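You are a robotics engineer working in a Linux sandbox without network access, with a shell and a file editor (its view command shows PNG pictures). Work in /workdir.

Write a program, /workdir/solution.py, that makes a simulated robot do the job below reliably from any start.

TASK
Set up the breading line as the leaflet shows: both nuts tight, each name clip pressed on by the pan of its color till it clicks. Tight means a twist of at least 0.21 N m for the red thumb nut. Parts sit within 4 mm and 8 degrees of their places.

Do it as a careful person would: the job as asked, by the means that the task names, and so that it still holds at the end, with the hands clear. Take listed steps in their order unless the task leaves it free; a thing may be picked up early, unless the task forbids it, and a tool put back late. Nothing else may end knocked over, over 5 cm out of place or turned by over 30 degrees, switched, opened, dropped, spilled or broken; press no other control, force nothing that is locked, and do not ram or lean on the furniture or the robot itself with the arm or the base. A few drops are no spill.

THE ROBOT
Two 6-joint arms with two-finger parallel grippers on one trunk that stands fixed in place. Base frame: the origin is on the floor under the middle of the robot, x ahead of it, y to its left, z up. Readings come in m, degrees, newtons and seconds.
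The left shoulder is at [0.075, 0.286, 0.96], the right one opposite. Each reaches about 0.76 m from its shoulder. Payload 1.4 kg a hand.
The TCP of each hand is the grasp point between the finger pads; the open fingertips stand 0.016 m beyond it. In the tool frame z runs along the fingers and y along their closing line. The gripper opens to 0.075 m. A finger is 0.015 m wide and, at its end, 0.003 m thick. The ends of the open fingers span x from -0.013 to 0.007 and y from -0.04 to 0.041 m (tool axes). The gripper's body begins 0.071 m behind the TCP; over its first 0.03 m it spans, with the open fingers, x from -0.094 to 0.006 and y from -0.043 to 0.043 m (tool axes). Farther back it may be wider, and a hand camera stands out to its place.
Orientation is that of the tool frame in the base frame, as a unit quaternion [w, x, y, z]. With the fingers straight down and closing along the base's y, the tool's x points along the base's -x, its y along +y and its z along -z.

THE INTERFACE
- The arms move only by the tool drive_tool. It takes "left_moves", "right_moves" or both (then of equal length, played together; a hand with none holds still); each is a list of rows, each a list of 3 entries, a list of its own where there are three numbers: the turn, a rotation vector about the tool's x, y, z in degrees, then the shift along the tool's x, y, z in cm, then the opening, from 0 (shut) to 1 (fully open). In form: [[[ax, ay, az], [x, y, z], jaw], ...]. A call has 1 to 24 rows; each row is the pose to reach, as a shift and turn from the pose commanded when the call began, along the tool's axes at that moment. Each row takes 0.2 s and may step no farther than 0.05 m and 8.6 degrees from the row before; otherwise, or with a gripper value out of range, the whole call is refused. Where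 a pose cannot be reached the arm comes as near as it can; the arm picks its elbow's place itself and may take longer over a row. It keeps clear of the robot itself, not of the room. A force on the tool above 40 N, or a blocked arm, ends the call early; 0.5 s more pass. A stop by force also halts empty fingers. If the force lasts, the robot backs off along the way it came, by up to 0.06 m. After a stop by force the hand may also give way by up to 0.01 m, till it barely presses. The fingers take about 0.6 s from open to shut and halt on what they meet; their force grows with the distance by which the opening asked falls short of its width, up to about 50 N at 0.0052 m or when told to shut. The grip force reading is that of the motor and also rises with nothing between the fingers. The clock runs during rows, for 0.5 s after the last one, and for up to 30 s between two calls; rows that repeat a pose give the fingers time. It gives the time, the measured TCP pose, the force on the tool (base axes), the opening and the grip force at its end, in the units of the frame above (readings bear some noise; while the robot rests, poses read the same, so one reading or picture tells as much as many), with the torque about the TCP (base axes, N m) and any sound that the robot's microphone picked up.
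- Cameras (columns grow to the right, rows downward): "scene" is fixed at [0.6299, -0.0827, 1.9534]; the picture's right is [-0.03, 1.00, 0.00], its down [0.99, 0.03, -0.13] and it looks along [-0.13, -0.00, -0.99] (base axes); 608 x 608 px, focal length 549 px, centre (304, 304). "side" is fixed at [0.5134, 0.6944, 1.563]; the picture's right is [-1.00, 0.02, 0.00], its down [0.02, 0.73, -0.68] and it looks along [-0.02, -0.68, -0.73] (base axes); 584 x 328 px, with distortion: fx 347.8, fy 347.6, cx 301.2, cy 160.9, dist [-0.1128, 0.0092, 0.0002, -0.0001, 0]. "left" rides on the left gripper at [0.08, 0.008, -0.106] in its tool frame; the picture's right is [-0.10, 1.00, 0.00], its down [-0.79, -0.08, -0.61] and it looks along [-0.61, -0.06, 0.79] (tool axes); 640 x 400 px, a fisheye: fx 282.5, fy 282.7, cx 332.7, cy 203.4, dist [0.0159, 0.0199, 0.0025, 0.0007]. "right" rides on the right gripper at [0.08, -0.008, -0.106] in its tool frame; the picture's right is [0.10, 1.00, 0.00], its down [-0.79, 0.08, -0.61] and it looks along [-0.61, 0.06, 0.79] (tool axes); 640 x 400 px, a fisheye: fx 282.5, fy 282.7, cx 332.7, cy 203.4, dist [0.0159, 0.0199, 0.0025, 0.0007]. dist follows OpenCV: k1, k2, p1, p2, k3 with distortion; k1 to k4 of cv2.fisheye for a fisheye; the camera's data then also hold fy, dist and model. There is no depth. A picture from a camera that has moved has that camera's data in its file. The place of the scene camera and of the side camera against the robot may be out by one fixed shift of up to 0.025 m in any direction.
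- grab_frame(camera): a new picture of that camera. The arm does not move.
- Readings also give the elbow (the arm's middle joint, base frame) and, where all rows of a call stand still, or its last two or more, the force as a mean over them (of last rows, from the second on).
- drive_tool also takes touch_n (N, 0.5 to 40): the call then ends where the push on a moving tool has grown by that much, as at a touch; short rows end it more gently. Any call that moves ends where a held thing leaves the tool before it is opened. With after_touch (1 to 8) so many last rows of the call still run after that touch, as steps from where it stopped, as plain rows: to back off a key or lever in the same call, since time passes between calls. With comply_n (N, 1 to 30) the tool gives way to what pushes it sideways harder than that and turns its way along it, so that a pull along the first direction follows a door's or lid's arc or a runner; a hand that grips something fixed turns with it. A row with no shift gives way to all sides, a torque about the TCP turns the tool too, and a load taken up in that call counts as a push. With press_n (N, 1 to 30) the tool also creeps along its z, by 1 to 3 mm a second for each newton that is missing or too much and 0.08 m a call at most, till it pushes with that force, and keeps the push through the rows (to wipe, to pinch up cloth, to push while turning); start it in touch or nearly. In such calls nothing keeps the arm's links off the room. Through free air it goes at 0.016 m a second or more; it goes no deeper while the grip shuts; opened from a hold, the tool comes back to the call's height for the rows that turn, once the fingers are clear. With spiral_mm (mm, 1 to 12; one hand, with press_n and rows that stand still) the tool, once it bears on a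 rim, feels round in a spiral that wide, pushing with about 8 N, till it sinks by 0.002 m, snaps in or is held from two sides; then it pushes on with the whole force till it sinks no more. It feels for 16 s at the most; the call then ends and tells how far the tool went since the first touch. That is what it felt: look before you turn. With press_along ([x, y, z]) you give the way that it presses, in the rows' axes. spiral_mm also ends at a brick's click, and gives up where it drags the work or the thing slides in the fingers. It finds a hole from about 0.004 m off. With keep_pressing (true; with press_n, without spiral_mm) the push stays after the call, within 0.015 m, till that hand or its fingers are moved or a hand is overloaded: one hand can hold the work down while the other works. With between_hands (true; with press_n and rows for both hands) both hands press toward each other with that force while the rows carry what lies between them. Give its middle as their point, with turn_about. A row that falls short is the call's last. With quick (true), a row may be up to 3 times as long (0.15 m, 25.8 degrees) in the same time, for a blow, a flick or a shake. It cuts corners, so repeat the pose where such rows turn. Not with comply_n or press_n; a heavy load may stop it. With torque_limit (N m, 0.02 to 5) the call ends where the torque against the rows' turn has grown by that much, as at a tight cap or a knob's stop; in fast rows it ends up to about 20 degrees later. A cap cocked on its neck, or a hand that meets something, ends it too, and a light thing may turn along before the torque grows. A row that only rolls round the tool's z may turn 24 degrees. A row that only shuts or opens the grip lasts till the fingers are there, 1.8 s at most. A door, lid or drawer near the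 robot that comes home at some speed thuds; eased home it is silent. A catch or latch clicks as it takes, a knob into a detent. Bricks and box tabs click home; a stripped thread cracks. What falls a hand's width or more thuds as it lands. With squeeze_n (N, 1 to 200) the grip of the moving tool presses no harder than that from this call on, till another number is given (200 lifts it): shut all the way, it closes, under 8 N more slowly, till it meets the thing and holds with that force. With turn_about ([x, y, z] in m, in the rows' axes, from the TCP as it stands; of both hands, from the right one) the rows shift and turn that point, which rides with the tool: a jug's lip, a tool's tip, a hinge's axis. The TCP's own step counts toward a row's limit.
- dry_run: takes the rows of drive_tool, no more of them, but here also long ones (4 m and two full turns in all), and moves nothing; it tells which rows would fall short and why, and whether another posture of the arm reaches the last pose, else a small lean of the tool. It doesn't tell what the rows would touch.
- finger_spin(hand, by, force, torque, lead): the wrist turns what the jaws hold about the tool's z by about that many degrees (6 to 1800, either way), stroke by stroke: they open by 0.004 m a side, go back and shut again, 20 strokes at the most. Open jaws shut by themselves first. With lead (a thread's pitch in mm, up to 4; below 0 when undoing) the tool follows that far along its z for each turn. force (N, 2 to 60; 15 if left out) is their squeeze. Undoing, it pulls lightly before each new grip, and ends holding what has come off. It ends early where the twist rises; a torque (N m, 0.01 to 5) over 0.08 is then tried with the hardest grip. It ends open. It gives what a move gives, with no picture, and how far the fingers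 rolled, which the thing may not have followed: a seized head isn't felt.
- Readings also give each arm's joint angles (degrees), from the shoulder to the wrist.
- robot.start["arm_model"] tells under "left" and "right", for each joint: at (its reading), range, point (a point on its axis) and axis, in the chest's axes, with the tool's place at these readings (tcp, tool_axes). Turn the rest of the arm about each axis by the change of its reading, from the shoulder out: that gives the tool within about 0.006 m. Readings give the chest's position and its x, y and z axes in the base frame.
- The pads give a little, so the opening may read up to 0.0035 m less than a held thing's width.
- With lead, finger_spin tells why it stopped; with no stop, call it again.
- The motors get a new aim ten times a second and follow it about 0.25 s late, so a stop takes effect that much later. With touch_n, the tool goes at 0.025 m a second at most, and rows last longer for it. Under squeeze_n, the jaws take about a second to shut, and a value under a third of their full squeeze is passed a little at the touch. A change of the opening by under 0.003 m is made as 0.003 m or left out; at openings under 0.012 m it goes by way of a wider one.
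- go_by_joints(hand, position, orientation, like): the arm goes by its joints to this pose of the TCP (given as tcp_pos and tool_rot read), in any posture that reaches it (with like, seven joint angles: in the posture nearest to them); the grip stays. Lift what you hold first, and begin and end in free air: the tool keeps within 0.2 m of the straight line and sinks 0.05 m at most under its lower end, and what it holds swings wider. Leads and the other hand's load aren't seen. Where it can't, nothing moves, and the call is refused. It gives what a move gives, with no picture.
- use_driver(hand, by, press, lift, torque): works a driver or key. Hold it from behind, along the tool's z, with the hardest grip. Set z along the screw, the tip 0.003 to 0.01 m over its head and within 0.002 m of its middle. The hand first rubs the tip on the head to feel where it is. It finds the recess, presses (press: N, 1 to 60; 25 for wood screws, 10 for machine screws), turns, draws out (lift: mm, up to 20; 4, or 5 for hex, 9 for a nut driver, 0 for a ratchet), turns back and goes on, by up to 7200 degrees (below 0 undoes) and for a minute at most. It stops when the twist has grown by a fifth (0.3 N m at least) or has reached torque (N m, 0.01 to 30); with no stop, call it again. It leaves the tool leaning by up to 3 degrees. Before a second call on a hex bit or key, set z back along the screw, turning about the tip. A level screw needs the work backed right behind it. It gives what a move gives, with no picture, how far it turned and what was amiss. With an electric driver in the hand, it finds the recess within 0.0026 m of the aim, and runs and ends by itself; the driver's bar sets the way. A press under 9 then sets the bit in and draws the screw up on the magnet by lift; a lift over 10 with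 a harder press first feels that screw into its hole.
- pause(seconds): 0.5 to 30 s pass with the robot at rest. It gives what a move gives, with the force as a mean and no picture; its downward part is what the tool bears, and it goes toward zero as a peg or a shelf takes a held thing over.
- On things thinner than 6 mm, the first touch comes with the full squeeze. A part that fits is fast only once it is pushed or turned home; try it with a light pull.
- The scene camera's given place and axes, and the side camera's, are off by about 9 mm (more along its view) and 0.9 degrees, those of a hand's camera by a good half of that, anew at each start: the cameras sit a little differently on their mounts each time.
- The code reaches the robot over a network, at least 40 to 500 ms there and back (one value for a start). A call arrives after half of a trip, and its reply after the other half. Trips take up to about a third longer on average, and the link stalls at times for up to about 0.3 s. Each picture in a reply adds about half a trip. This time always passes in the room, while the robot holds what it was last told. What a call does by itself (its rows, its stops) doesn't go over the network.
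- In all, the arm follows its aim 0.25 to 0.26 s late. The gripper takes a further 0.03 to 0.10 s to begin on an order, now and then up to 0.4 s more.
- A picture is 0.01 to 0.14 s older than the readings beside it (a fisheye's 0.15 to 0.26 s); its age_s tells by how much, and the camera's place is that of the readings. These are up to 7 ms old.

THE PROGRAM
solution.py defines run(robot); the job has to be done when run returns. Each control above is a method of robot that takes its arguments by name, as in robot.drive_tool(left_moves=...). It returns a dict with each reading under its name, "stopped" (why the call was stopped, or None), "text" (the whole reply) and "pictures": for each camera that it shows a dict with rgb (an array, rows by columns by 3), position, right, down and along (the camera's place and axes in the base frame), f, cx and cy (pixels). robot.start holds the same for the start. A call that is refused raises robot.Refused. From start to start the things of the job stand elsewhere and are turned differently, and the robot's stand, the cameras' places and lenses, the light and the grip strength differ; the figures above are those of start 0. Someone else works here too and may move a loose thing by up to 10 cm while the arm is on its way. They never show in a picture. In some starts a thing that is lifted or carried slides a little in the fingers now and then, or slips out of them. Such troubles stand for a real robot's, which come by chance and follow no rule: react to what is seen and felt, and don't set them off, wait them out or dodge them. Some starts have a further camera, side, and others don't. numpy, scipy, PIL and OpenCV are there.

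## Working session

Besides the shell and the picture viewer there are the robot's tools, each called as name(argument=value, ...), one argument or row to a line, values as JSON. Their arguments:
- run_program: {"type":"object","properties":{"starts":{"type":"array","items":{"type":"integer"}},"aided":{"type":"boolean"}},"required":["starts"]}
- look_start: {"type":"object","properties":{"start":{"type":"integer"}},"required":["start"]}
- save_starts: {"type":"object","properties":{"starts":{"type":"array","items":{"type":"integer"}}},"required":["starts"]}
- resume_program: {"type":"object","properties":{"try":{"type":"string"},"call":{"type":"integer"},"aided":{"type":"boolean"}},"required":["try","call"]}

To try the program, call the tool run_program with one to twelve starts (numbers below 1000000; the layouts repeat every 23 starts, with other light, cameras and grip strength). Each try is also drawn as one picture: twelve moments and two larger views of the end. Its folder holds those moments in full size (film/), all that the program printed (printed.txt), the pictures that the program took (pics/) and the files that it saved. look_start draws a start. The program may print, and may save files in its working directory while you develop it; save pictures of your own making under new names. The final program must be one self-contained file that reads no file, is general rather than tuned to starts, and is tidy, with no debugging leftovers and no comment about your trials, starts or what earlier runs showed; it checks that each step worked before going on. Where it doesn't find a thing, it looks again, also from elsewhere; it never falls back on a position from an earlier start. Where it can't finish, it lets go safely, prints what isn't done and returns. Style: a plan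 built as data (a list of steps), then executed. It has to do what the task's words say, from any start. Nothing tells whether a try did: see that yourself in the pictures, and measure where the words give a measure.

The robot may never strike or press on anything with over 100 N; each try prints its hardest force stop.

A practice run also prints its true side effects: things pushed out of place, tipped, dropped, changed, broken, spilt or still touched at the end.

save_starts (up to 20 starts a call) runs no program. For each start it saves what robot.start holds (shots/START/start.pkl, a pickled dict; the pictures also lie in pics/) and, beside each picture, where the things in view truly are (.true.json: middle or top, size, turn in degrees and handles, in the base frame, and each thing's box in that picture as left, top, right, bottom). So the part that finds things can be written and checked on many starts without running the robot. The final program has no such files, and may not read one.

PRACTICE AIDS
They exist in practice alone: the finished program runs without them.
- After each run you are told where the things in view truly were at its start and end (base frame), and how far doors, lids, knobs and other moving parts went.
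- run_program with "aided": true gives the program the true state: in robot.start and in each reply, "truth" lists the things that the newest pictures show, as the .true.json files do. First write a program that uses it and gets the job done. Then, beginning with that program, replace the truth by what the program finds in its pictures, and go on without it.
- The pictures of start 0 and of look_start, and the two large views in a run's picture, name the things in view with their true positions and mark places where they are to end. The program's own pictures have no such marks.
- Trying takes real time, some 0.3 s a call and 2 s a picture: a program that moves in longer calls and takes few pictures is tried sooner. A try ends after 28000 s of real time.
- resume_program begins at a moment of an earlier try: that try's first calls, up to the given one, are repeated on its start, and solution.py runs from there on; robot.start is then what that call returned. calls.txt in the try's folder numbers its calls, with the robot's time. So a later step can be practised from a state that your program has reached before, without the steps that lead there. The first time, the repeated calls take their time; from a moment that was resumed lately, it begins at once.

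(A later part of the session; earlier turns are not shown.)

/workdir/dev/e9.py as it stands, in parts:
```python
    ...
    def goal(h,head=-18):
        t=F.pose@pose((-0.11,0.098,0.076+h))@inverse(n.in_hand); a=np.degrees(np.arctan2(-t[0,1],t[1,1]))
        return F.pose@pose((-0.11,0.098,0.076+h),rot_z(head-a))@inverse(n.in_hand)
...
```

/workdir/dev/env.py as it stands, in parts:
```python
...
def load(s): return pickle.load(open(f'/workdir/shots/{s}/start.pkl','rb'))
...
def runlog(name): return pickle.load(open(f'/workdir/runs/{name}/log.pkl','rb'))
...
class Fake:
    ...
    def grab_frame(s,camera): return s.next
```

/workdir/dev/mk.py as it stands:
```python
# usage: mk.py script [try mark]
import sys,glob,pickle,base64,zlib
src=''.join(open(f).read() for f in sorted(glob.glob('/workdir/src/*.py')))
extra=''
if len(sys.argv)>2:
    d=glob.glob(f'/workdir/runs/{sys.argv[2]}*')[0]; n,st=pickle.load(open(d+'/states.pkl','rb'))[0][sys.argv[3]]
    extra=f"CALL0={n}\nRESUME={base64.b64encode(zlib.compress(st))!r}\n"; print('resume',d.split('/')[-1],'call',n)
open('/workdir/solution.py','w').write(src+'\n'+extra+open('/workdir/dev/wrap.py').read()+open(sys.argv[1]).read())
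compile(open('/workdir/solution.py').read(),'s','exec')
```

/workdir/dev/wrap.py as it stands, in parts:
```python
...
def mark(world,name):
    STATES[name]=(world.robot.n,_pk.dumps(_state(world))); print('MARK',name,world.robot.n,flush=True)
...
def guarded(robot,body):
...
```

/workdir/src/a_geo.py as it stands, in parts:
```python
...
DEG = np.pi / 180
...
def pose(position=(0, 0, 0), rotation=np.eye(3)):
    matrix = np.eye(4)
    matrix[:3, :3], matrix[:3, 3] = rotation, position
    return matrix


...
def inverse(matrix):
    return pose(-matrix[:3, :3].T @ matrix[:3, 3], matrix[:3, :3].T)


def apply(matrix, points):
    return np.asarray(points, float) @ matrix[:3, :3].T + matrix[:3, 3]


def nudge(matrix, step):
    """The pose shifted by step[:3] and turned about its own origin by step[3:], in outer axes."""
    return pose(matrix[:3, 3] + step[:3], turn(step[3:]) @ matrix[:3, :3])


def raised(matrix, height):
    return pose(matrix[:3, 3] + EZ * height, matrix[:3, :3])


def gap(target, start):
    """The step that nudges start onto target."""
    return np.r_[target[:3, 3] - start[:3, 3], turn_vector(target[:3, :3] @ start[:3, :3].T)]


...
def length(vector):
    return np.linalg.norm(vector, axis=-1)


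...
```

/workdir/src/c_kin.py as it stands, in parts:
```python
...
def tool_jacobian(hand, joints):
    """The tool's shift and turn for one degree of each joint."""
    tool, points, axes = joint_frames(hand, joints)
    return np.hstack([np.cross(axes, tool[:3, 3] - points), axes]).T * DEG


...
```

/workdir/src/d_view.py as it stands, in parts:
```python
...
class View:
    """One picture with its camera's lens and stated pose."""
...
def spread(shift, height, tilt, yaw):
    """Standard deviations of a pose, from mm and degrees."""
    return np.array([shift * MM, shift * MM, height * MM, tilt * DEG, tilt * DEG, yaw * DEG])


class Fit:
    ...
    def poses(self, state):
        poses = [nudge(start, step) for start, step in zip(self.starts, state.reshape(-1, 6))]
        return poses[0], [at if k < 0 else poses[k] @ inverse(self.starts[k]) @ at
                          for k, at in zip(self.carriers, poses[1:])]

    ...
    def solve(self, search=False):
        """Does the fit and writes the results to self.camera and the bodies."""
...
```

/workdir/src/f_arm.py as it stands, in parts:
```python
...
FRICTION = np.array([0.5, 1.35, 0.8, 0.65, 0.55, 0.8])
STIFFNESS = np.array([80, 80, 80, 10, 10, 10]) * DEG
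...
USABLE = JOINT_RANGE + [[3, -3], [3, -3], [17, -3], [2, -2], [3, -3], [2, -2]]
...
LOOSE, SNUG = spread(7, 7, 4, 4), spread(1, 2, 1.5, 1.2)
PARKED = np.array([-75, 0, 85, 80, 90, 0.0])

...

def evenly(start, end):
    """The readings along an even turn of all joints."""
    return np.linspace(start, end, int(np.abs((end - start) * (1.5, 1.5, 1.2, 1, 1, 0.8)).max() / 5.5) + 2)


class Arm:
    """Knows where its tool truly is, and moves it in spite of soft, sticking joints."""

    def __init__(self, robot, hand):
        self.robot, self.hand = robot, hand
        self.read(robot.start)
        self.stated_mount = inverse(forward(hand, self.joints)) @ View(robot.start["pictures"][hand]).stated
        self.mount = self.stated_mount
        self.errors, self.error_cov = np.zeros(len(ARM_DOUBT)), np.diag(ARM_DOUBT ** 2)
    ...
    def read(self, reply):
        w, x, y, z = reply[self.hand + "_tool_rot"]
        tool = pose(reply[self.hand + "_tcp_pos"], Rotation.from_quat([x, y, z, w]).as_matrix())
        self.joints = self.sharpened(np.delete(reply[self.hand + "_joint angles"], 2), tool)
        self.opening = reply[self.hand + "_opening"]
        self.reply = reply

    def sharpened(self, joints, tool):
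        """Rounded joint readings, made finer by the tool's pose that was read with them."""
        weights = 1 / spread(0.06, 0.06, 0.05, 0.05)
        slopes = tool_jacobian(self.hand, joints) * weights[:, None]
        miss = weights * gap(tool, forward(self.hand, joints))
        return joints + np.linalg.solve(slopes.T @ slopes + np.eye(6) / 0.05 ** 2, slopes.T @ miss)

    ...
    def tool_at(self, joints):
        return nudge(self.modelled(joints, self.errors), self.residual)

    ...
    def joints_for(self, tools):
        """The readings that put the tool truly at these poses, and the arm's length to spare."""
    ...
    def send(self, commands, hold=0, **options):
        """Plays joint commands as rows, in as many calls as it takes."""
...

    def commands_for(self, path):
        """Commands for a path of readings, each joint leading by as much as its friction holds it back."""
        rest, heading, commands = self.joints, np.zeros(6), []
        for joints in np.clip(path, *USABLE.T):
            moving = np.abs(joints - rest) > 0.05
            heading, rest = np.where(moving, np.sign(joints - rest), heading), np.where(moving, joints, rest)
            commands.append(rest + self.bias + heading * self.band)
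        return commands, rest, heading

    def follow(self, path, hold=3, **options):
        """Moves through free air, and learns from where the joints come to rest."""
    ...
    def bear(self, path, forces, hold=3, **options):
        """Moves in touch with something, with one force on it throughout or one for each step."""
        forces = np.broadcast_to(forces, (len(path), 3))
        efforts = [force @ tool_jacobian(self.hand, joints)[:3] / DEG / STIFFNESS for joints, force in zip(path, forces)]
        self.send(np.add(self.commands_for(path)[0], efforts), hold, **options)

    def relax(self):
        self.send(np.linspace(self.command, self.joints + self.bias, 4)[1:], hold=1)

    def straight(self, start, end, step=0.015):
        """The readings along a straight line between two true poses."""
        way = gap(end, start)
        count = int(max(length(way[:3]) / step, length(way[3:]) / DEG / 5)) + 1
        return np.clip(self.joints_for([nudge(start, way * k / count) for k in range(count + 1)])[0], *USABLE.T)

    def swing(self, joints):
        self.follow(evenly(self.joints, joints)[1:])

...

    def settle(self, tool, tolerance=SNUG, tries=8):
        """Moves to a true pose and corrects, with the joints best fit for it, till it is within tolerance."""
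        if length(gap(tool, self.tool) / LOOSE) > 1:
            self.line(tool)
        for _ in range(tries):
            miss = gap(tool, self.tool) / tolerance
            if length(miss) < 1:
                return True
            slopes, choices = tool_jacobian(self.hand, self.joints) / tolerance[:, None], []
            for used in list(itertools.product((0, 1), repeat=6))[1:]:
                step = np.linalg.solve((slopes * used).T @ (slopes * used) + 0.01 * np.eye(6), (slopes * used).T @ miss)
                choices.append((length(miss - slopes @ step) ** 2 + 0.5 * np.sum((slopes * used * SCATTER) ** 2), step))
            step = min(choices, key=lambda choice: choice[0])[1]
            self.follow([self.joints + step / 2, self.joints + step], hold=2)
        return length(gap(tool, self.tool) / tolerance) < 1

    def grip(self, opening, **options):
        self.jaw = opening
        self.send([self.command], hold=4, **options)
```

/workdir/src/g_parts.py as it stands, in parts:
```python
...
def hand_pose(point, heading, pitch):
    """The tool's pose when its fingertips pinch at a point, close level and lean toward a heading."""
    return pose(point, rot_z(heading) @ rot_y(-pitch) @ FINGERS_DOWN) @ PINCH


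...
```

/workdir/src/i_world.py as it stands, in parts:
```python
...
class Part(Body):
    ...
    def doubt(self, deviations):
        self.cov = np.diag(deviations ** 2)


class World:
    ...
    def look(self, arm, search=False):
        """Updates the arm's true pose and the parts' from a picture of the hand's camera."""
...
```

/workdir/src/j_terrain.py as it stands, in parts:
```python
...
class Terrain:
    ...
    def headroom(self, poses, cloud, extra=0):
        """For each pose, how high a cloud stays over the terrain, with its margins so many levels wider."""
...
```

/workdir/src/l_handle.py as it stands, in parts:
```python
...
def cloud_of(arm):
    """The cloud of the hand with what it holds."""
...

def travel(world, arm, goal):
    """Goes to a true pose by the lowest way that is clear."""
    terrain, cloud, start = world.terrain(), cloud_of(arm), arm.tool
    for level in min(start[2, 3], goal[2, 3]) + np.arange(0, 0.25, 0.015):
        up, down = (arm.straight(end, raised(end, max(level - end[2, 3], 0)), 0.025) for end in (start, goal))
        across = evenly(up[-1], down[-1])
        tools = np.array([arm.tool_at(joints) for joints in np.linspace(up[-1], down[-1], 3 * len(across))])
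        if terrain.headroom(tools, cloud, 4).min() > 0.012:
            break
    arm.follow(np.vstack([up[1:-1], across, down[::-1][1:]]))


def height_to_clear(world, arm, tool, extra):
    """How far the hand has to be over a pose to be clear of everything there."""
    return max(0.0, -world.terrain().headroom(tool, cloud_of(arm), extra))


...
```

```bash
cd /workdir && export OMP_NUM_THREADS=1 OPENBLAS_NUM_THREADS=1 && cat > dev/e11.py <<'E'
def tr(world,name='red thumb nut'):
    return [(o['foot_top_z'][0],o['yaw'],o['tilt']) for o in (world.robot.truth or []) if o['name']==name and o['centre'][0]>0.5]
def body(world):
    n=world.parts['nut 1']; F=world.frame; arm=world.arms[0]; FOCUS[0]=n; np.set_printoptions(precision=2)
    def path(a,b,z): return arm.joints_for([hand_pose(apply(F.pose,(-0.11,0.098,z+0.0115)),h,46) for h in [a]*3+list(np.linspace(a,b,6))])[0]
    z=0.0702; t0=_t.time()
    for k in range(90):
        arm.jaw=0; p=path(-16,-54,z); arm.bear(p,(0,0,-1.5),hold=1,squeeze_n=20); lag=gap(arm.tool_at(p[-1]),arm.tool)[5]/DEG
        tq=arm.reply['left_torque']; z=max(z-0.00125*33/360,0.063)
        if k%6==0 or lag<-4: print(k,'lag %.1f'%lag,tq,arm.opening,end=' ')
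        if lag<-4: print(p[-1]-arm.joints); mark(world,'stall')
        arm.jaw=0.035; arm.follow(path(-54,-16,z),hold=1)
        if k%6==0 or lag<-4:
            n.pose=F.pose@pose((-0.11,0.098,z)) ; n.doubt(spread(.3,1,.2,0)); world.look(arm); z=(inverse(F.pose)@n.pose)[2,3]; print('   z',round(z,4),tr(world))
            mark(world,f's{k}') if z<0.0645 else None
        if lag<-12: break
    print(_t.time()-t0)
def run(robot): guarded(robot,body)
E
python dev/mk.py dev/e11.py 024 "nut going"
```

```text
resume 024_start21 call 169
```

resume_program(
  try="024_start21",
  call=169,
  aided=true,
)

```text
start 21: the program ran to its end; ended at 501 s after 34 calls; force stops 1, the hardest at 95 N; side effects: none; picture: runs/025_start21/film.png
truly, at the start (base frame, m): breading frame middle [0.571, 0.168, 0.778], turned -91.0 degrees; white breading pan middle [0.464, 0.555, 0.765], turned 10.0 degrees; yellow breading pan middle [0.638, 0.485, 0.765], turned -68.0 degrees; orange breading pan middle [0.324, 0.551, 0.765], turned -4.0 degrees; sifting grid middle [0.664, -0.127, 0.761], turned 148.0 degrees; draining grid middle [0.463, -0.118, 0.761], turned 158.0 degrees; drip bridge middle [0.536, -0.301, 0.755], turned -83.0 degrees; drip bridge middle [0.294, -0.069, 0.755], turned -172.0 degrees; fork cup middle [0.453, -0.235, 0.782], turned 120.0 degrees; splash guard middle [0.363, 0.183, 0.777], turned -91.0 degrees; starch name clip middle [0.271, 0.207, 0.747], turned 174.0 degrees; egg name clip middle [0.27, 0.286, 0.747], turned 91.0 degrees; crumbs name clip middle [0.275, 0.147, 0.747], turned 106.0 degrees; red thumb nut middle [0.321, 0.404, 0.748], turned -36.0 degrees; red thumb nut middle [0.302, 0.074, 0.748], turned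 37.0 degrees
truly, at the end (base frame, m): breading frame middle [0.566, 0.161, 0.778], turned -90.0 degrees; white breading pan middle [0.464, 0.555, 0.765], turned 10.0 degrees; yellow breading pan middle [0.638, 0.485, 0.765], turned -68.0 degrees; orange breading pan middle [0.324, 0.551, 0.765], turned -4.0 degrees; sifting grid middle [0.664, -0.127, 0.761], turned 148.0 degrees; draining grid middle [0.463, -0.118, 0.761], turned 158.0 degrees; drip bridge middle [0.536, -0.301, 0.755], turned -83.0 degrees; drip bridge middle [0.294, -0.069, 0.755], turned -172.0 degrees; fork cup middle [0.453, -0.235, 0.782], turned 120.0 degrees; splash guard middle [0.663, 0.189, 0.835], turned -90.0 degrees; starch name clip middle [0.271, 0.207, 0.747], turned 174.0 degrees; egg name clip middle [0.27, 0.286, 0.747], turned 91.0 degrees; crumbs name clip middle [0.275, 0.147, 0.747], turned 106.0 degrees; red thumb nut middle [0.662, 0.299, 0.817], turned 102.0 degrees; red thumb nut middle [0.302, 0.074, 0.748], turned 37.0 degrees; breading line leaflet middle [0.854, 0.284, 0.873], turned -89.0 degrees
0 lag -0.6 [0.01, 0.21, 0.09] 0.0266    z 0.0703 [(0.81, -156.0, 0)]
6 lag 0.2 [0.02, 0.08, 0.08] 0.0266    z 0.0697 [(0.81, 19.0, 0)]
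12 lag -0.1 [0.02, 0.04, 0.07] 0.027    z 0.0689 [(0.809, 177.0, 0)]
  STOP 202 stopped in row 9 (left hand): the force on the tool passed its limit at 95 N (the readings are from after the stop); the commanded pose is now the measured one
Traceback (most recent call last):
  File "solution.py", line 1174, in guarded
    try: body(world)
         ~~~~^^^^^^^
  File "solution.py", line 1194, in body
    arm.jaw=0.035; arm.follow(path(-54,-16,z),hold=1)
                   ~~~~~~~~~~^^^^^^^^^^^^^^^^^^^^^^^^
  File "solution.py", line 1180, in _follow2
    try: _follow(self,path,*a,**k)
         ~~~~~~~^^^^^^^^^^^^^^^^^^
  File "solution.py", line 640, in follow
    self.send(commands + commands[-1:] * hold + [rest + self.bias], **options)
    ~~~~~~~~~^^^^^^^^^^^^^^^^^^^^^^^^^^^^^^^^^^^^^^^^^^^^^^^^^^^^^^^^^^^^^^^^^
  File "solution.py", line 619, in send
    raise Trouble(f"the {self.hand} arm was stopped: {reason}")
<run_path>.Trouble: the left arm was stopped: stopped in row 9 (left hand): the force on the tool passed its limit at 95 N (the readings are from after the stop); the commanded pose is now the measured one
```

```bash
cd /workdir && export OMP_NUM_THREADS=1 OPENBLAS_NUM_THREADS=1 && cat > /tmp/x.py <<'E'
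exec(open('/workdir/dev/offline.py').read())
st,log=runlog('025_start21'); n=169
for name,k,r in log:
    if name=='note':
        print('      note',k[4],k[6],k[7]); continue
    n+=1
    if name=='grab_frame': print(n,[(o['centre'],o['yaw']) for o in r['truth'] if 'frame' in o['name']]); continue
    if n>190: print(n,np.delete(r['left_joint angles'],2),r['left_ft_force'],r['left_opening'],r['left_tcp_pos'],r['time_s'])
print([r for n,k,r in log if r and r.get('stopped')][0]['text'][:700])
E
python /tmp/x.py | tail -32; ls runs/025_start21/pics | tail -3;  ls runs/025_start21/film
```

```text
195 [-2.8 54.7 69.4 12.3 77.2 -7.6] [3.8, 0.4, -0.7] 0.0353 [0.6649, 0.2983, 0.8229] 476.5
      note [-2.69 54.44 70.02 11.45 77.37 -7.49] [ 0.16 -0.64 -0.6   0.13  0.39  0.35] [0.46 1.44 0.95 0.91 0.89 1.05]
196 [ -7.9  79.2  18.4  58.8  51.2 -46.4] [-4.0, -0.1, 3.4] 0.027 [0.6571, 0.3022, 0.82] 480.9
197 [-2.7 54.4 70.2 11.4 77.5 -7.3] [2.2, -0.1, -2.1] 0.0349 [0.6651, 0.2978, 0.8234] 484.9
      note [-2.69 54.45 70.02 11.44 77.37 -7.49] [ 0.21 -0.75 -0.33 -0.25  0.45  0.4 ] [0.49 1.5  1.11 1.1  0.92 1.08]
198 [([0.566, 0.161, 0.778], -90.0)]
199 [ -7.3  74.8  27.   53.3  53.5 -45.7] [-3.6, -2.2, 0.3] 0.0266 [0.6586, 0.3027, 0.8194] 489.3
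200 [-2.6 53.8 71.5 10.5 77.5 -7.6] [1.8, 0.3, -0.3] 0.0346 [0.663, 0.2966, 0.823] 493.3
      note [-2.55 53.7  71.54 10.72 77.52 -7.38] [ 0.2  -0.71 -0.39 -0.24  0.4   0.31] [0.49 1.48 1.07 1.1  0.89 1.03]
201 [ -7.4  74.9  26.4  53.8  53.2 -45.7] [-5.9, -1.2, -0.1] 0.027 [0.6588, 0.3027, 0.8219] 497.2
202 [ -6.5  61.3  51.9  32.2  57.2 -34.2] [-9.7, -2.2, 0.0] 0.0349 [0.6632, 0.2995, 0.8377] 500.0
203 [ -6.6  61.1  52.1  32.2  57.2 -34.2] [-0.9, 0.6, 1.0] 0.0349 [0.6629, 0.2996, 0.8381] 501.0
      note [-2.55 53.71 71.55 10.71 77.52 -7.38] [ 0.21 -0.75 -0.36 -0.13  0.43  0.42] [0.49 1.5  1.09 1.04 0.91 1.09]
time_s: 500.0
left_tcp_pos: [0.6632, 0.2995, 0.8377]
left_tool_rot: [0.361, 0.301, 0.869, -0.153]
left_ft_force: [-9.7, -2.2, 0.0]
left_torque: [0.0, -0.01, 0.06]
left_opening: 0.0349
left_grasp_force: 0.0
left_joint angles: [-6.5, 61.3, 0.0, 51.9, 32.2, 57.2, -34.2]
left_elbow: [0.3099, 0.329, 1.087]
right_tcp_pos: [0.1294, -0.5701, 1.0626]
right_tool_rot: [0.109, 0.612, 0.779, -0.087]
right_ft_force: [-0.2, -0.4, 0.5]
right_torque: [0.01, -0.02, -0.02]
right_opening: 0.0749
right_grasp_force: 0.1
right_joint angles: [-75.5, -0.8, 0.0, 85.6, 79.2, 90.3, 0.7]
right_elbow: [0.064, -0.3159, 1.2239]
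left joints allow a turn about the tool's z of: [80.0, -150.0]
chest position: [0.0001, -0.0001,
229_left.png
244_left.json
244_left.png
00_234s.png
01_248s.png
02_278s.png
03_293s.png
04_310s.png
05_329s.png
06_365s.png
07_387s.png
08_408s.png
09_432s.png
10_481s.png
11_501s.png
```

```bash
cd /workdir && export OMP_NUM_THREADS=1 OPENBLAS_NUM_THREADS=1 && cat > dev/e12.py <<'E'
def body(world):
    a=world.arms[0]; np.set_printoptions(precision=2); r=world.robot
    q=np.array([-10,10,80,40,90,0.]); a.swing(q)
    for j,v in((0,4),(1,3),(2,4),(3,6.9),(4,6.9),(5,6.9)):
        for s in(1,-1):
            d=np.eye(6)[j]*v*s; a.send([a.command+d*k for k in range(1,6)]); t0=a.reply['time_s']; q0=a.joints
            g=r.grab_frame(camera='left'); v_=View(g['pictures']['left']); q1=a.sharpened(q0,v_.stated@inverse(a.stated_mount)); t1=g.get('time_s')
            a.read(r.pause(seconds=1.5)); print(j,s*v*5,'tail %.2f %.2f'%((a.joints-q0)[j],(a.joints-q1)[j]),t0,t1,'rest %.2f'%(a.command-a.joints)[j])
def run(robot): guarded(robot,body)
E
python dev/mk.py dev/e12.py 015 "awake"
```

```text
resume 015_start21 call 21
```

resume_program(
  try="015_start21",
  call=21,
)

```text
start 21: the program ran to its end; ended at 140 s after 37 calls; force stops 0; side effects: none; picture: runs/026_start21/film.png
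truly, at the start (base frame, m): breading frame middle [0.571, 0.168, 0.778], turned -91.0 degrees; white breading pan middle [0.464, 0.555, 0.765], turned 10.0 degrees; yellow breading pan middle [0.638, 0.485, 0.765], turned -68.0 degrees; orange breading pan middle [0.324, 0.551, 0.765], turned -4.0 degrees; sifting grid middle [0.664, -0.127, 0.761], turned 148.0 degrees; draining grid middle [0.463, -0.118, 0.761], turned 158.0 degrees; drip bridge middle [0.536, -0.301, 0.755], turned -83.0 degrees; drip bridge middle [0.294, -0.069, 0.755], turned -172.0 degrees; fork cup middle [0.453, -0.235, 0.782], turned 120.0 degrees; splash guard middle [0.363, 0.183, 0.777], turned -91.0 degrees; starch name clip middle [0.271, 0.207, 0.747], turned 174.0 degrees; egg name clip middle [0.27, 0.286, 0.747], turned 91.0 degrees; crumbs name clip middle [0.275, 0.147, 0.747], turned 106.0 degrees; red thumb nut middle [0.321, 0.404, 0.748], turned -36.0 degrees; red thumb nut middle [0.302, 0.074, 0.748], turned 37.0 degrees
truly, at the end (base frame, m): breading frame middle [0.571, 0.168, 0.778], turned -91.0 degrees; white breading pan middle [0.464, 0.555, 0.765], turned 10.0 degrees; yellow breading pan middle [0.638, 0.485, 0.765], turned -68.0 degrees; orange breading pan middle [0.324, 0.551, 0.765], turned -4.0 degrees; sifting grid middle [0.664, -0.127, 0.761], turned 148.0 degrees; draining grid middle [0.463, -0.118, 0.761], turned 158.0 degrees; drip bridge middle [0.536, -0.301, 0.755], turned -83.0 degrees; drip bridge middle [0.294, -0.069, 0.755], turned -172.0 degrees; fork cup middle [0.453, -0.235, 0.782], turned 120.0 degrees; splash guard middle [0.363, 0.183, 0.777], turned -91.0 degrees; starch name clip middle [0.271, 0.207, 0.747], turned 174.0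 degrees; egg name clip middle [0.27, 0.286, 0.747], turned 91.0 degrees; crumbs name clip middle [0.275, 0.147, 0.747], turned 106.0 degrees; red thumb nut middle [0.302, 0.074, 0.748], turned 37.0 degrees; breading line leaflet middle [0.854, 0.284, 0.873], turned -89.0 degrees
0 20 tail 0.07 -0.01 87.2 None rest 0.32
0 -20 tail -0.05 -0.01 91.7 None rest -0.34
1 15 tail 0.02 0.00 96.3 None rest 1.05
1 -15 tail -0.15 -0.07 100.8 None rest -0.90
2 20 tail 0.09 0.14 105.4 None rest 0.47
2 -20 tail -0.09 0.03 109.9 None rest -0.71
3 34.5 tail 1.49 0.60 114.5 None rest 0.78
3 -34.5 tail -1.29 -0.55 119.1 None rest -1.21
4 34.5 tail 1.60 0.98 123.6 None rest 0.73
4 -34.5 tail -0.78 -0.50 128.2 None rest -0.70
5 34.5 tail 1.74 1.02 132.9 None rest 0.70
5 -34.5 tail -1.67 -0.90 137.4 None rest -0.71
```

```bash
cd /workdir && export OMP_NUM_THREADS=1 OPENBLAS_NUM_THREADS=1 && python - <<'E'
s=open('src/f_arm.py').read()
s=s.replace("DROOP = ","LAG_ROWS = np.array([0, 0, 0, 0.65, 0.65, 0.65])\nDROOP = ")
s=s.replace("PARKED = ","# The most that a row may shift the tool, turn it, and turn a joint.\nBRISK, STEADY, GENTLE = (0.03, 5.5, 5.5), (0.01, 3.5, 3.5), (0.004, 2, 2)\nPARKED = ")
a=s.index("def evenly"); b=s.index("class Arm")
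s=s[:a]+s[b:]
a=s.index("    def commands_for"); b=s.index("    def relax")
s=s[:a]+'''    def paced(self, path, pace):
        """Readings for each row along a path from here, eased in and out."""
        path = np.vstack([self.joints, np.clip(path, *USABLE.T)])
        path = np.vstack([np.linspace(a, b, int(np.abs(b - a).max() / 10) + 2)[:-1] for a, b in zip(path, path[1:])]
                         + [path[-1]])
        steps = np.array([tool_jacobian(self.hand, a) @ (b - a) for a, b in zip(path, path[1:])])
        sizes = np.c_[length(steps[:, :3]), length(steps[:, 3:]) / DEG, np.abs(np.diff(path, axis=0)).max(1)]
        along = np.r_[0, np.cumsum((sizes / pace).max(1) + 1e-9)]
        rows = np.arange(int(along[-1]) + 3)
        done = np.cumsum(np.minimum(np.minimum(rows, rows[::-1]) + 1, 3))
        return np.array([np.interp(done / done[-1] * along[-1], along, column) for column in path.T]).T

    def commands_for(self, rows):
        """Commands for rows of readings, each joint leading by as much as friction and lag hold it back."""
        rest, heading, rests, headings = self.joints, np.zeros(6), [], []
        for joints in rows:
            moving = np.abs(joints - rest) > 0.05
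            heading, rest = np.where(moving, np.sign(joints - rest), heading), np.where(moving, joints, rest)
            rests.append(rest)
            headings.append(heading)
        rests = np.vstack([self.joints, rests, rest])
        headings = np.vstack([headings, heading, heading])
        speeds = np.gradient(rests, axis=0)
        return rests + self.bias + headings * self.band + speeds * LAG_ROWS, rests, heading

    def follow(self, path, pace=GENTLE, **options):
        """Moves through free air, and learns from where the joints come to rest."""
        commands, (start, *_, rest), heading = self.commands_for(self.paced(path, pace))
        self.send([*commands, commands[-1], rest + self.bias], **options)
        stuck = np.abs(self.joints - start) < np.minimum(0.08, 0.4 * np.abs(rest - start))
        short = np.abs(heading) * (rest - self.joints) + 0.2 * FRICTION * heading * stuck
        self.bias = self.bias + 0.45 * short
        self.band = np.clip(self.band + 0.25 * heading * short, 0.3 * FRICTION, 1.7 * FRICTION)

    def bear(self, path, force=(0, 0, 0), pace=GENTLE, **options):
        """Moves in touch with something, and leaves the joints bearing on it with a force."""
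        commands, rests, _ = self.commands_for(self.paced(path, pace))
        self.send(commands + [self.effort(force, joints) for joints in rests], hold=1, **options)

    def effort(self, force, joints):
        """How far the commands must lead for the tool to bear with a force."""
        return force @ tool_jacobian(self.hand, joints)[:3] / DEG / STIFFNESS

'''+s[b:]
a=s.index("    def straight"); b=s.index("    def settle")
s=s[:a]+'''    def straight(self, start, end):
        """The readings along a straight line between two true poses."""
        way = gap(end, start)
        count = int(max(length(way[:3]) / 0.01, length(way[3:]) / DEG / 5)) + 1
        return np.clip(self.joints_for([nudge(start, way * k / count) for k in range(count + 1)])[0], *USABLE.T)

    def swing(self, joints):
        self.follow([joints], BRISK)

    def line(self, tool, pace=GENTLE):
        self.follow(self.straight(self.tool, tool)[1:], pace)

'''+s[b:]
s=s.replace("self.follow([self.joints + step / 2, self.joints + step], hold=2)","self.follow([self.joints + step])")
open('src/f_arm.py','w').write(s)
s=open('src/l_handle.py').read()
a=s.index("def travel"); b=s.index("def height_to_clear")
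s=s[:a]+'''def travel(world, arm, goal):
    """Goes to a true pose by the lowest way that is clear."""
    terrain, cloud, start = world.terrain(), cloud_of(arm), arm.tool
    for level in min(start[2, 3], goal[2, 3]) + np.arange(0, 0.25, 0.015):
        up, down = (arm.straight(end, raised(end, max(level - end[2, 3], 0))) for end in (start, goal))
        across = np.linspace(up[-1], down[-1], int(np.abs(up[-1] - down[-1]).max() / 1.5) + 2)
        if terrain.headroom(np.array([arm.tool_at(joints) for joints in across]), cloud, 4).min() > 0.012:
            break
    arm.follow(np.vstack([up[1:], down[::-1]]), BRISK)


'''+s[b:]
open('src/l_handle.py','w').write(s)
s=open('dev/mk.py').read()
s=s.replace("n,st=pickle.load(open(d+'/states.pkl','rb'))[0][sys.argv[3]]","S,L=pickle.load(open(d+'/states.pkl','rb')); n,st=S[sys.argv[3]] if not sys.argv[3].isdigit() else [(l[0],l[3]) for l in L if l[0]==int(sys.argv[3])][0]")
open('dev/mk.py','w').write(s)
E
cat > dev/e11.py <<'E'
def tr(world,name='red thumb nut'):
    return [(o['foot_top_z'][0],o['yaw'],o['centre'][:2]) for o in (world.robot.truth or []) if o['name']==name and o['centre'][0]>0.5]
def body(world):
    n=world.parts['nut 1']; F=world.frame; arm=world.arms[0]; FOCUS[0]=n; np.set_printoptions(precision=2)
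    def path(a,b,z): return arm.joints_for([hand_pose(apply(F.pose,(-0.11,0.098,z+0.016)),h,46) for h in np.linspace(a,b,8)])[0]
    z=0.0689; t0=_t.time(); F.doubt(spread(3,.1,.1,1)); world.look(arm,True); arm.follow(path(-21,-20,z))
    for k in range(110):
        arm.grip(0,squeeze_n=20); p=path(-20,-48,z); arm.bear(p,(0,0,-1),STEADY); lag=gap(arm.tool_at(p[-1]),arm.tool)[5]/DEG
        tq=arm.reply['left_torque']; z=max(z-0.00125*25/360,0.063)
        if k%10==0 or lag<-3: print(k,'lag %.1f'%lag,tq,arm.opening,end=' ')
        if lag<-3: print(p[-1]-arm.joints); mark(world,'stall')
        arm.jaw=0.036; arm.relax(); arm.follow(path(-48,-20,z),STEADY)
        if k%10==0 or lag<-3:
            n.pose=F.pose@pose((-0.11,0.098,z)) ; n.doubt(spread(.3,1,.2,0)); world.look(arm); z=(inverse(F.pose)@n.pose)[2,3]; print('   z',round(z,4),tr(world))
        if lag<-10: break
    print(_t.time()-t0)
def run(robot): guarded(robot,body)
E
python dev/mk.py dev/e11.py 025 198
```

```text
resume 025_start21 call 198
```

resume_program(
  try="025_start21",
  call=198,
  aided=true,
)

```text
start 21: the program ran to its end; ended at 1814 s after 453 calls; force stops 0; side effects: none; picture: runs/027_start21/film.png
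truly, at the start (base frame, m): breading frame middle [0.571, 0.168, 0.778], turned -91.0 degrees; white breading pan middle [0.464, 0.555, 0.765], turned 10.0 degrees; yellow breading pan middle [0.638, 0.485, 0.765], turned -68.0 degrees; orange breading pan middle [0.324, 0.551, 0.765], turned -4.0 degrees; sifting grid middle [0.664, -0.127, 0.761], turned 148.0 degrees; draining grid middle [0.463, -0.118, 0.761], turned 158.0 degrees; drip bridge middle [0.536, -0.301, 0.755], turned -83.0 degrees; drip bridge middle [0.294, -0.069, 0.755], turned -172.0 degrees; fork cup middle [0.453, -0.235, 0.782], turned 120.0 degrees; splash guard middle [0.363, 0.183, 0.777], turned -91.0 degrees; starch name clip middle [0.271, 0.207, 0.747], turned 174.0 degrees; egg name clip middle [0.27, 0.286, 0.747], turned 91.0 degrees; crumbs name clip middle [0.275, 0.147, 0.747], turned 106.0 degrees; red thumb nut middle [0.321, 0.404, 0.748], turned -36.0 degrees; red thumb nut middle [0.302, 0.074, 0.748], turned 37.0 degrees
truly, at the end (base frame, m): breading frame middle [0.566, 0.161, 0.778], turned -90.0 degrees; white breading pan middle [0.464, 0.555, 0.765], turned 10.0 degrees; yellow breading pan middle [0.638, 0.485, 0.765], turned -68.0 degrees; orange breading pan middle [0.324, 0.551, 0.765], turned -4.0 degrees; sifting grid middle [0.664, -0.127, 0.761], turned 148.0 degrees; draining grid middle [0.463, -0.118, 0.761], turned 158.0 degrees; drip bridge middle [0.536, -0.301, 0.755], turned -83.0 degrees; drip bridge middle [0.294, -0.069, 0.755], turned -172.0 degrees; fork cup middle [0.453, -0.235, 0.782], turned 120.0 degrees; splash guard middle [0.665, 0.189, 0.835], turned -90.0 degrees; starch name clip middle [0.271, 0.207, 0.747], turned 174.0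 degrees; egg name clip middle [0.27, 0.286, 0.747], turned 91.0 degrees; crumbs name clip middle [0.275, 0.147, 0.747], turned 106.0 degrees; red thumb nut middle [0.662, 0.299, 0.812], turned -154.0 degrees; red thumb nut middle [0.302, 0.074, 0.748], turned 37.0 degrees; breading line leaflet middle [0.854, 0.284, 0.873], turned -89.0 degrees
0 lag 0.3 [0.05, -0.11, 0.14] 0.0266    z 0.069 [(0.809, 149.0, [0.662, 0.299])]
10 lag 0.1 [0.05, -0.05, 0.12] 0.027    z 0.068 [(0.808, -142.0, [0.662, 0.299])]
20 lag 0.2 [0.09, -0.11, 0.08] 0.0266    z 0.0669 [(0.807, -61.0, [0.662, 0.299])]
30 lag 0.1 [0.09, -0.12, 0.11] 0.027    z 0.0659 [(0.806, 7.0, [0.662, 0.299])]
40 lag -0.0 [0.07, 0.0, 0.14] 0.0266    z 0.0649 [(0.805, 89.0, [0.662, 0.299])]
50 lag -0.9 [0.14, 0.03, 0.25] 0.0266    z 0.0641 [(0.804, -149.0, [0.662, 0.299])]
60 lag -1.1 [0.05, 0.0, 0.28] 0.0266    z 0.0641 [(0.804, -150.0, [0.662, 0.299])]
70 lag -0.7 [0.11, -0.09, 0.29] 0.0266    z 0.0641 [(0.804, -151.0, [0.662, 0.299])]
80 lag -0.7 [0.04, 0.0, 0.27] 0.0266    z 0.0642 [(0.804, -152.0, [0.662, 0.299])]
90 lag -0.6 [0.11, -0.06, 0.25] 0.0266    z 0.0642 [(0.804, -153.0, [0.662, 0.299])]
100 lag -0.7 [0.06, 0.0, 0.26] 0.0266    z 0.0641 [(0.804, -154.0, [0.662, 0.299])]
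1397.123019695282
```

```bash
cd /workdir && export OMP_NUM_THREADS=1 OPENBLAS_NUM_THREADS=1 && ls runs/027_start21/fit | tr '\n' ' ' && cat > dev/e13.py <<'E'
def tr(world,name='red thumb nut'):
    return [{k:v for k,v in o.items() if k not in('box','name','size','centre')} for o in (world.robot.truth or []) if o['name']==name and o['centre'][0]>0.5]
def body(world):
    n=world.parts['nut 1']; F=world.frame; arm=world.arms[0]; FOCUS[0]=n; np.set_printoptions(precision=2)
    def path(a,b,z): return arm.joints_for([hand_pose(apply(F.pose,(-0.11,0.098,z+dz)),h,46) for h in np.linspace(a,b,8)])[0]
    z=0.064
    for sq,dz in ((0,.016),(10,.016),(30,.016),(40,.016),(200,.016),(200,.016),(200,.016),(200,.012),(200,.012),(200,.012)):
        arm.follow(path(-21,-20,z))
        if sq: arm.grip(0,squeeze_n=sq)
        out=[]
        for a,b in((-20,-28),(-28,-38),(-38,-48)):
            p=path(a,b,z); arm.bear(p[1:],(0,0,-1),STEADY); lag=gap(arm.tool_at(p[-1]),arm.tool)[5]/DEG
            tau=(arm.command-arm.bias-arm.joints)*STIFFNESS; w=np.linalg.solve(tool_jacobian('left',arm.joints).T/DEG,tau)
            out+=[lag,arm.reply['left_torque'][2],w[5]]
        print(sq,np.array(out),arm.opening,arm.reply['left_grasp_force'],end=' ')
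        arm.jaw=0.036; arm.relax(); arm.follow(path(-48,-20,z),STEADY); world.look(arm); print(tr(world))
def run(robot): guarded(robot,body)
E
N=$(ls runs/027_start21/fit | sed -n 7p | cut -c1-4 | sed 's/^0*//'); python dev/mk.py dev/e13.py 027 $N
```

```text
0199.jpg 0205.jpg 0246.jpg 0287.jpg 0328.jpg 0369.jpg 0410.jpg 0451.jpg 0492.jpg 0533.jpg 0574.jpg 0615.jpg resume 027_start21 call 410
```

resume_program(
  try="027_start21",
  call=410,
  aided=true,
)

```text
start 21: the program ran to its end; ended at 1283 s after 79 calls; force stops 0; side effects: none; picture: runs/028_start21/film.png
truly, at the start (base frame, m): breading frame middle [0.571, 0.168, 0.778], turned -91.0 degrees; white breading pan middle [0.464, 0.555, 0.765], turned 10.0 degrees; yellow breading pan middle [0.638, 0.485, 0.765], turned -68.0 degrees; orange breading pan middle [0.324, 0.551, 0.765], turned -4.0 degrees; sifting grid middle [0.664, -0.127, 0.761], turned 148.0 degrees; draining grid middle [0.463, -0.118, 0.761], turned 158.0 degrees; drip bridge middle [0.536, -0.301, 0.755], turned -83.0 degrees; drip bridge middle [0.294, -0.069, 0.755], turned -172.0 degrees; fork cup middle [0.453, -0.235, 0.782], turned 120.0 degrees; splash guard middle [0.363, 0.183, 0.777], turned -91.0 degrees; starch name clip middle [0.271, 0.207, 0.747], turned 174.0 degrees; egg name clip middle [0.27, 0.286, 0.747], turned 91.0 degrees; crumbs name clip middle [0.275, 0.147, 0.747], turned 106.0 degrees; red thumb nut middle [0.321, 0.404, 0.748], turned -36.0 degrees; red thumb nut middle [0.302, 0.074, 0.748], turned 37.0 degrees
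truly, at the end (base frame, m): breading frame middle [0.566, 0.161, 0.778], turned -90.0 degrees; white breading pan middle [0.464, 0.555, 0.765], turned 10.0 degrees; yellow breading pan middle [0.638, 0.485, 0.765], turned -68.0 degrees; orange breading pan middle [0.324, 0.551, 0.765], turned -4.0 degrees; sifting grid middle [0.664, -0.127, 0.761], turned 148.0 degrees; draining grid middle [0.463, -0.118, 0.761], turned 158.0 degrees; drip bridge middle [0.536, -0.301, 0.755], turned -83.0 degrees; drip bridge middle [0.294, -0.069, 0.755], turned -172.0 degrees; fork cup middle [0.453, -0.235, 0.782], turned 120.0 degrees; splash guard middle [0.665, 0.189, 0.835], turned -90.0 degrees; starch name clip middle [0.271, 0.207, 0.747], turned 174.0 degrees; egg name clip middle [0.27, 0.286, 0.747], turned 91.0 degrees; crumbs name clip middle [0.275, 0.147, 0.747], turned 106.0 degrees; red thumb nut middle [0.662, 0.299, 0.812], turned -176.0 degrees; red thumb nut middle [0.302, 0.074, 0.748], turned 37.0 degrees; breading line leaflet middle [0.854, 0.284, 0.873], turned -89.0 degrees
0 [ 0.24  0.07 -1.83  0.1   0.08 -2.94  0.11  0.05 -4.82] 0.0356 0.1 [{'yaw': -149.0, 'tilt': 0, 'foot_top_z': [0.804, 0.82]}]
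10 [-0.64  0.17 -2.02 -0.55  0.14 -3.02 -0.46  0.19 -2.85] 0.0266 9.5 [{'yaw': -149.0, 'tilt': 0, 'foot_top_z': [0.804, 0.82]}]
30 [-1.69  0.45 -2.55 -1.19  0.34 -3.07 -1.    0.3  -5.03] 0.0263 26.8 [{'yaw': -155.0, 'tilt': 0, 'foot_top_z': [0.804, 0.82]}]
40 [-1.97  0.39 -2.3  -1.7   0.42 -3.24 -1.22  0.22 -5.91] 0.0266 36.5 [{'yaw': -162.0, 'tilt': 0, 'foot_top_z': [0.804, 0.82]}]
200 [-1.72  0.39 -2.39 -2.68  0.7  -3.9  -2.47  0.66 -7.89] 0.0266 56.1 [{'yaw': -172.0, 'tilt': 0, 'foot_top_z': [0.804, 0.82]}]
200 [-1.87  0.43 -2.18 -1.87  0.44 -3.67 -2.6   0.64 -6.14] 0.0266 55.8 [{'yaw': -172.0, 'tilt': 0, 'foot_top_z': [0.804, 0.82]}]
200 [-2.08  0.48 -2.67 -1.63  0.36 -3.9  -2.72  0.72 -6.77] 0.0266 55.8 [{'yaw': -173.0, 'tilt': 0, 'foot_top_z': [0.804, 0.82]}]
200 [-2.    0.5  -2.65 -1.25  0.31 -3.   -2.39  0.7  -5.99] 0.0266 56.2 [{'yaw': -173.0, 'tilt': 0, 'foot_top_z': [0.804, 0.82]}]
200 [-2.2   0.51 -2.49 -2.01  0.43 -3.02 -2.6   0.63 -5.42] 0.0263 56.1 [{'yaw': -175.0, 'tilt': 0, 'foot_top_z': [0.804, 0.82]}]
200 [-2.28  0.53 -2.61 -1.47  0.37 -4.17 -2.28  0.67 -6.21] 0.0263 55.9 [{'yaw': -176.0, 'tilt': 0, 'foot_top_z': [0.804, 0.82]}]
```

```bash
cd /workdir && for r in runs/02[0-8]* runs/015*; do echo $r $(stat -c %y $r/solution.py | cut -c12-19) $(stat -c %y $r/film.png | cut -c12-19) calls $(wc -l < $r/calls.txt) last $(tail -1 $r/calls.txt) pics $(grep -c grab $r/calls.txt); done; ls -l --time-style=full-iso dev/e*.py | awk '{print $7,$9}' | sort | tail -9; ls -l --time-style=full-iso runs/022_start7/fit | sed -n '2p;3p;4p;5p;6p;7p;8p;$p' | awk '{print $7,$9}';  ls -l --time-style=full-iso runs/027_start21/fit | awk '{print $7,$9}'; nproc
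```

```text
runs/020_start21 03:48:06 00:00:00 calls 174 last 174 475.0 s go_by_joints pics 60
runs/021_start21 04:05:09 00:00:00 calls 72 last 72 169.7 s grab_frame pics 21
runs/022_start7 04:06:46 00:00:00 calls 125 last 125 285.0 s drive_tool pics 49
runs/023_start21 04:11:06 00:00:00 calls 104 last 104 234.6 s grab_frame pics 31
runs/024_start21 04:16:57 00:00:00 calls 169 last 169 379.5 s drive_tool pics 36
runs/025_start21 04:21:16 00:00:00 calls 203 last 203 501.0 s go_by_joints pics 39
runs/026_start21 04:28:44 00:00:00 calls 58 last 58 140.2 s pause pics 19
runs/027_start21 04:30:32 00:00:00 calls 651 last 651 1813.4 s drive_tool pics 51
runs/028_start21 05:19:26 00:00:00 calls 489 last 489 1282.5 s grab_frame pics 56
runs/015_start21 03:27:37 00:00:00 calls 47 last 47 127.1 s grab_frame pics 15
03:41:57.076943195 dev/e5.py
03:47:57.692228881 dev/e6.py
04:05:02.553001632 dev/e7.py
04:06:35.049005534 dev/e8.py
04:11:00.713016739 dev/e9.py
04:16:51.845031549 dev/e10.py
04:28:36.997061291 dev/e12.py
04:30:24.494766955 dev/e11.py
05:19:08.533189156 dev/e13.py
04:07:24.036116015 0012.jpg
04:07:30.011732419 0014.jpg
04:07:41.140895219 0019.jpg
04:07:46.336316045 0021.jpg
04:07:56.871626320 0026.jpg
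04:08:00.534341930 0029.jpg
04:08:03.811479294 0032.jpg
04:09:56.103941582 0123.jpg
 
04:32:51.707299049 0199.jpg
04:33:11.257929643 0205.jpg
04:35:13.593497534 0246.jpg
04:37:10.041419324 0287.jpg
04:39:22.723501606 0328.jpg
04:41:45.105911876 0369.jpg
04:43:46.722165032 0410.jpg
04:45:52.310548370 0451.jpg
04:48:12.132779389 0492.jpg
04:50:17.067794899 0533.jpg
04:52:21.461121373 0574.jpg
04:54:19.975177370 0615.jpg
2
```

```bash
cd /workdir && for r in runs/00[5-9]* runs/01[0-4]*; do echo $r $(stat -c %y $r/solution.py | cut -c12-19) $(stat -c %y $r/log.pkl 2>/dev/null| cut -c12-19) last $(tail -1 $r/calls.txt) pics $(grep -c grab $r/calls.txt); done; python dev/layouts.py; cat dev/layouts.py | head -30
```

```text
runs/005_start21 02:20:08 02:21:00 last 52 64.7 s drive_tool pics 24
runs/006_start21 02:23:33 02:25:23 last 96 142.0 s drive_tool pics 37
runs/007_start0 02:35:51 02:36:43 last 40 71.0 s drive_tool pics 16
runs/007_start13 02:36:04 02:36:56 last 40 75.0 s drive_tool pics 16
runs/007_start19 02:35:51 02:36:41 last 40 67.5 s drive_tool pics 16
runs/007_start2 02:35:51 02:36:43 last 40 67.5 s drive_tool pics 16
runs/007_start21 02:36:03 02:39:09 last 209 322.5 s drive_tool pics 16
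runs/007_start5 02:35:51 02:36:41 last 40 68.9 s drive_tool pics 16
runs/008_start21 02:44:18 02:44:59 last 26 39.8 s grab_frame pics 7
runs/009_start21 02:45:58 02:46:58 last 29 51.5 s grab_frame pics 8
runs/010_start21 02:50:40 02:51:08 last 22 44.1 s grab_frame pics 9
runs/011_start21 02:51:38 02:51:57 last 16 27.9 s grab_frame pics 6
runs/012_start46 02:59:25 03:00:13 last 39 92.6 s drive_tool pics 11
runs/013_start47 03:00:42 03:01:32 last 34 94.5 s drive_tool pics 11
runs/013_start48 03:00:42 03:01:33 last 39 96.2 s drive_tool pics 11
runs/013_start52 03:00:54 03:01:43 last 36 91.7 s drive_tool pics 11
runs/013_start55 03:00:55 03:01:45 last 37 91.5 s drive_tool pics 11
runs/013_start60 03:00:55 03:01:50 last 39 105.5 s drive_tool pics 11
runs/013_start61 03:00:42 03:01:33 last 34 91.2 s drive_tool pics 11
runs/013_start65 03:00:42 03:01:33 last 39 92.8 s drive_tool pics 11
runs/013_start68 03:00:55 03:01:47 last 39 97.0 s drive_tool pics 11
runs/014_start21 03:22:09 03:24:35 last 47 168.3 s go_by_joints pics 10
exec(open('/workdir/dev/env.py').read())
COL={'breading frame':(170,170,170),'white breading pan':(255,255,255),'yellow breading pan':(255,220,0),'orange breading pan':(255,120,0),'sifting grid':(60,110,255),'draining grid':(180,80,220),'drip bridge':(0,200,0),'fork cup':(0,255,255),'splash guard':(120,200,200),'starch name clip':(255,255,255),'egg name clip':(255,220,0),'crumbs name clip':(255,120,0),'red thumb nut':(255,0,0)}
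SH={k:build(k) for k in PAR}
ims=[]
sc=300
def px(p): p=np.atleast_2d(p); return np.c_[(0.75-p[:,1])*sc,(1.05-p[:,0])*sc].astype('i4')
for s in range(23):
    im=np.zeros((int(0.9*sc),int(1.5*sc),3),'u1')
    for y in(.3,-.3):
        for r in(.5,.7): cv2.circle(im,tuple(px([.06,y])[0].tolist()),int(r*sc),(70,70,70),1)
    for o in truth(s):
        P=apply(true_pose(o),SH[KIND[o['name']]].points)
        for u in px(P): cv2.circle(im,tuple(u.tolist()),0,COL[o['name']],-1)
    for c in('scene',):
        for o in json.load(open(f'shots/{s}/pics/000_{c}.true.json'))['things']:
            if o['name'] not in KIND: print(s,o['name'],o['centre'],o['size'],o.get('yaw'))
    cv2.putText(im,str(s),(5,20),0,.6,(255,255,255)); im[-1]=90; im[:,-1]=90
    ims.append(im)
sheet(ims,4)
```

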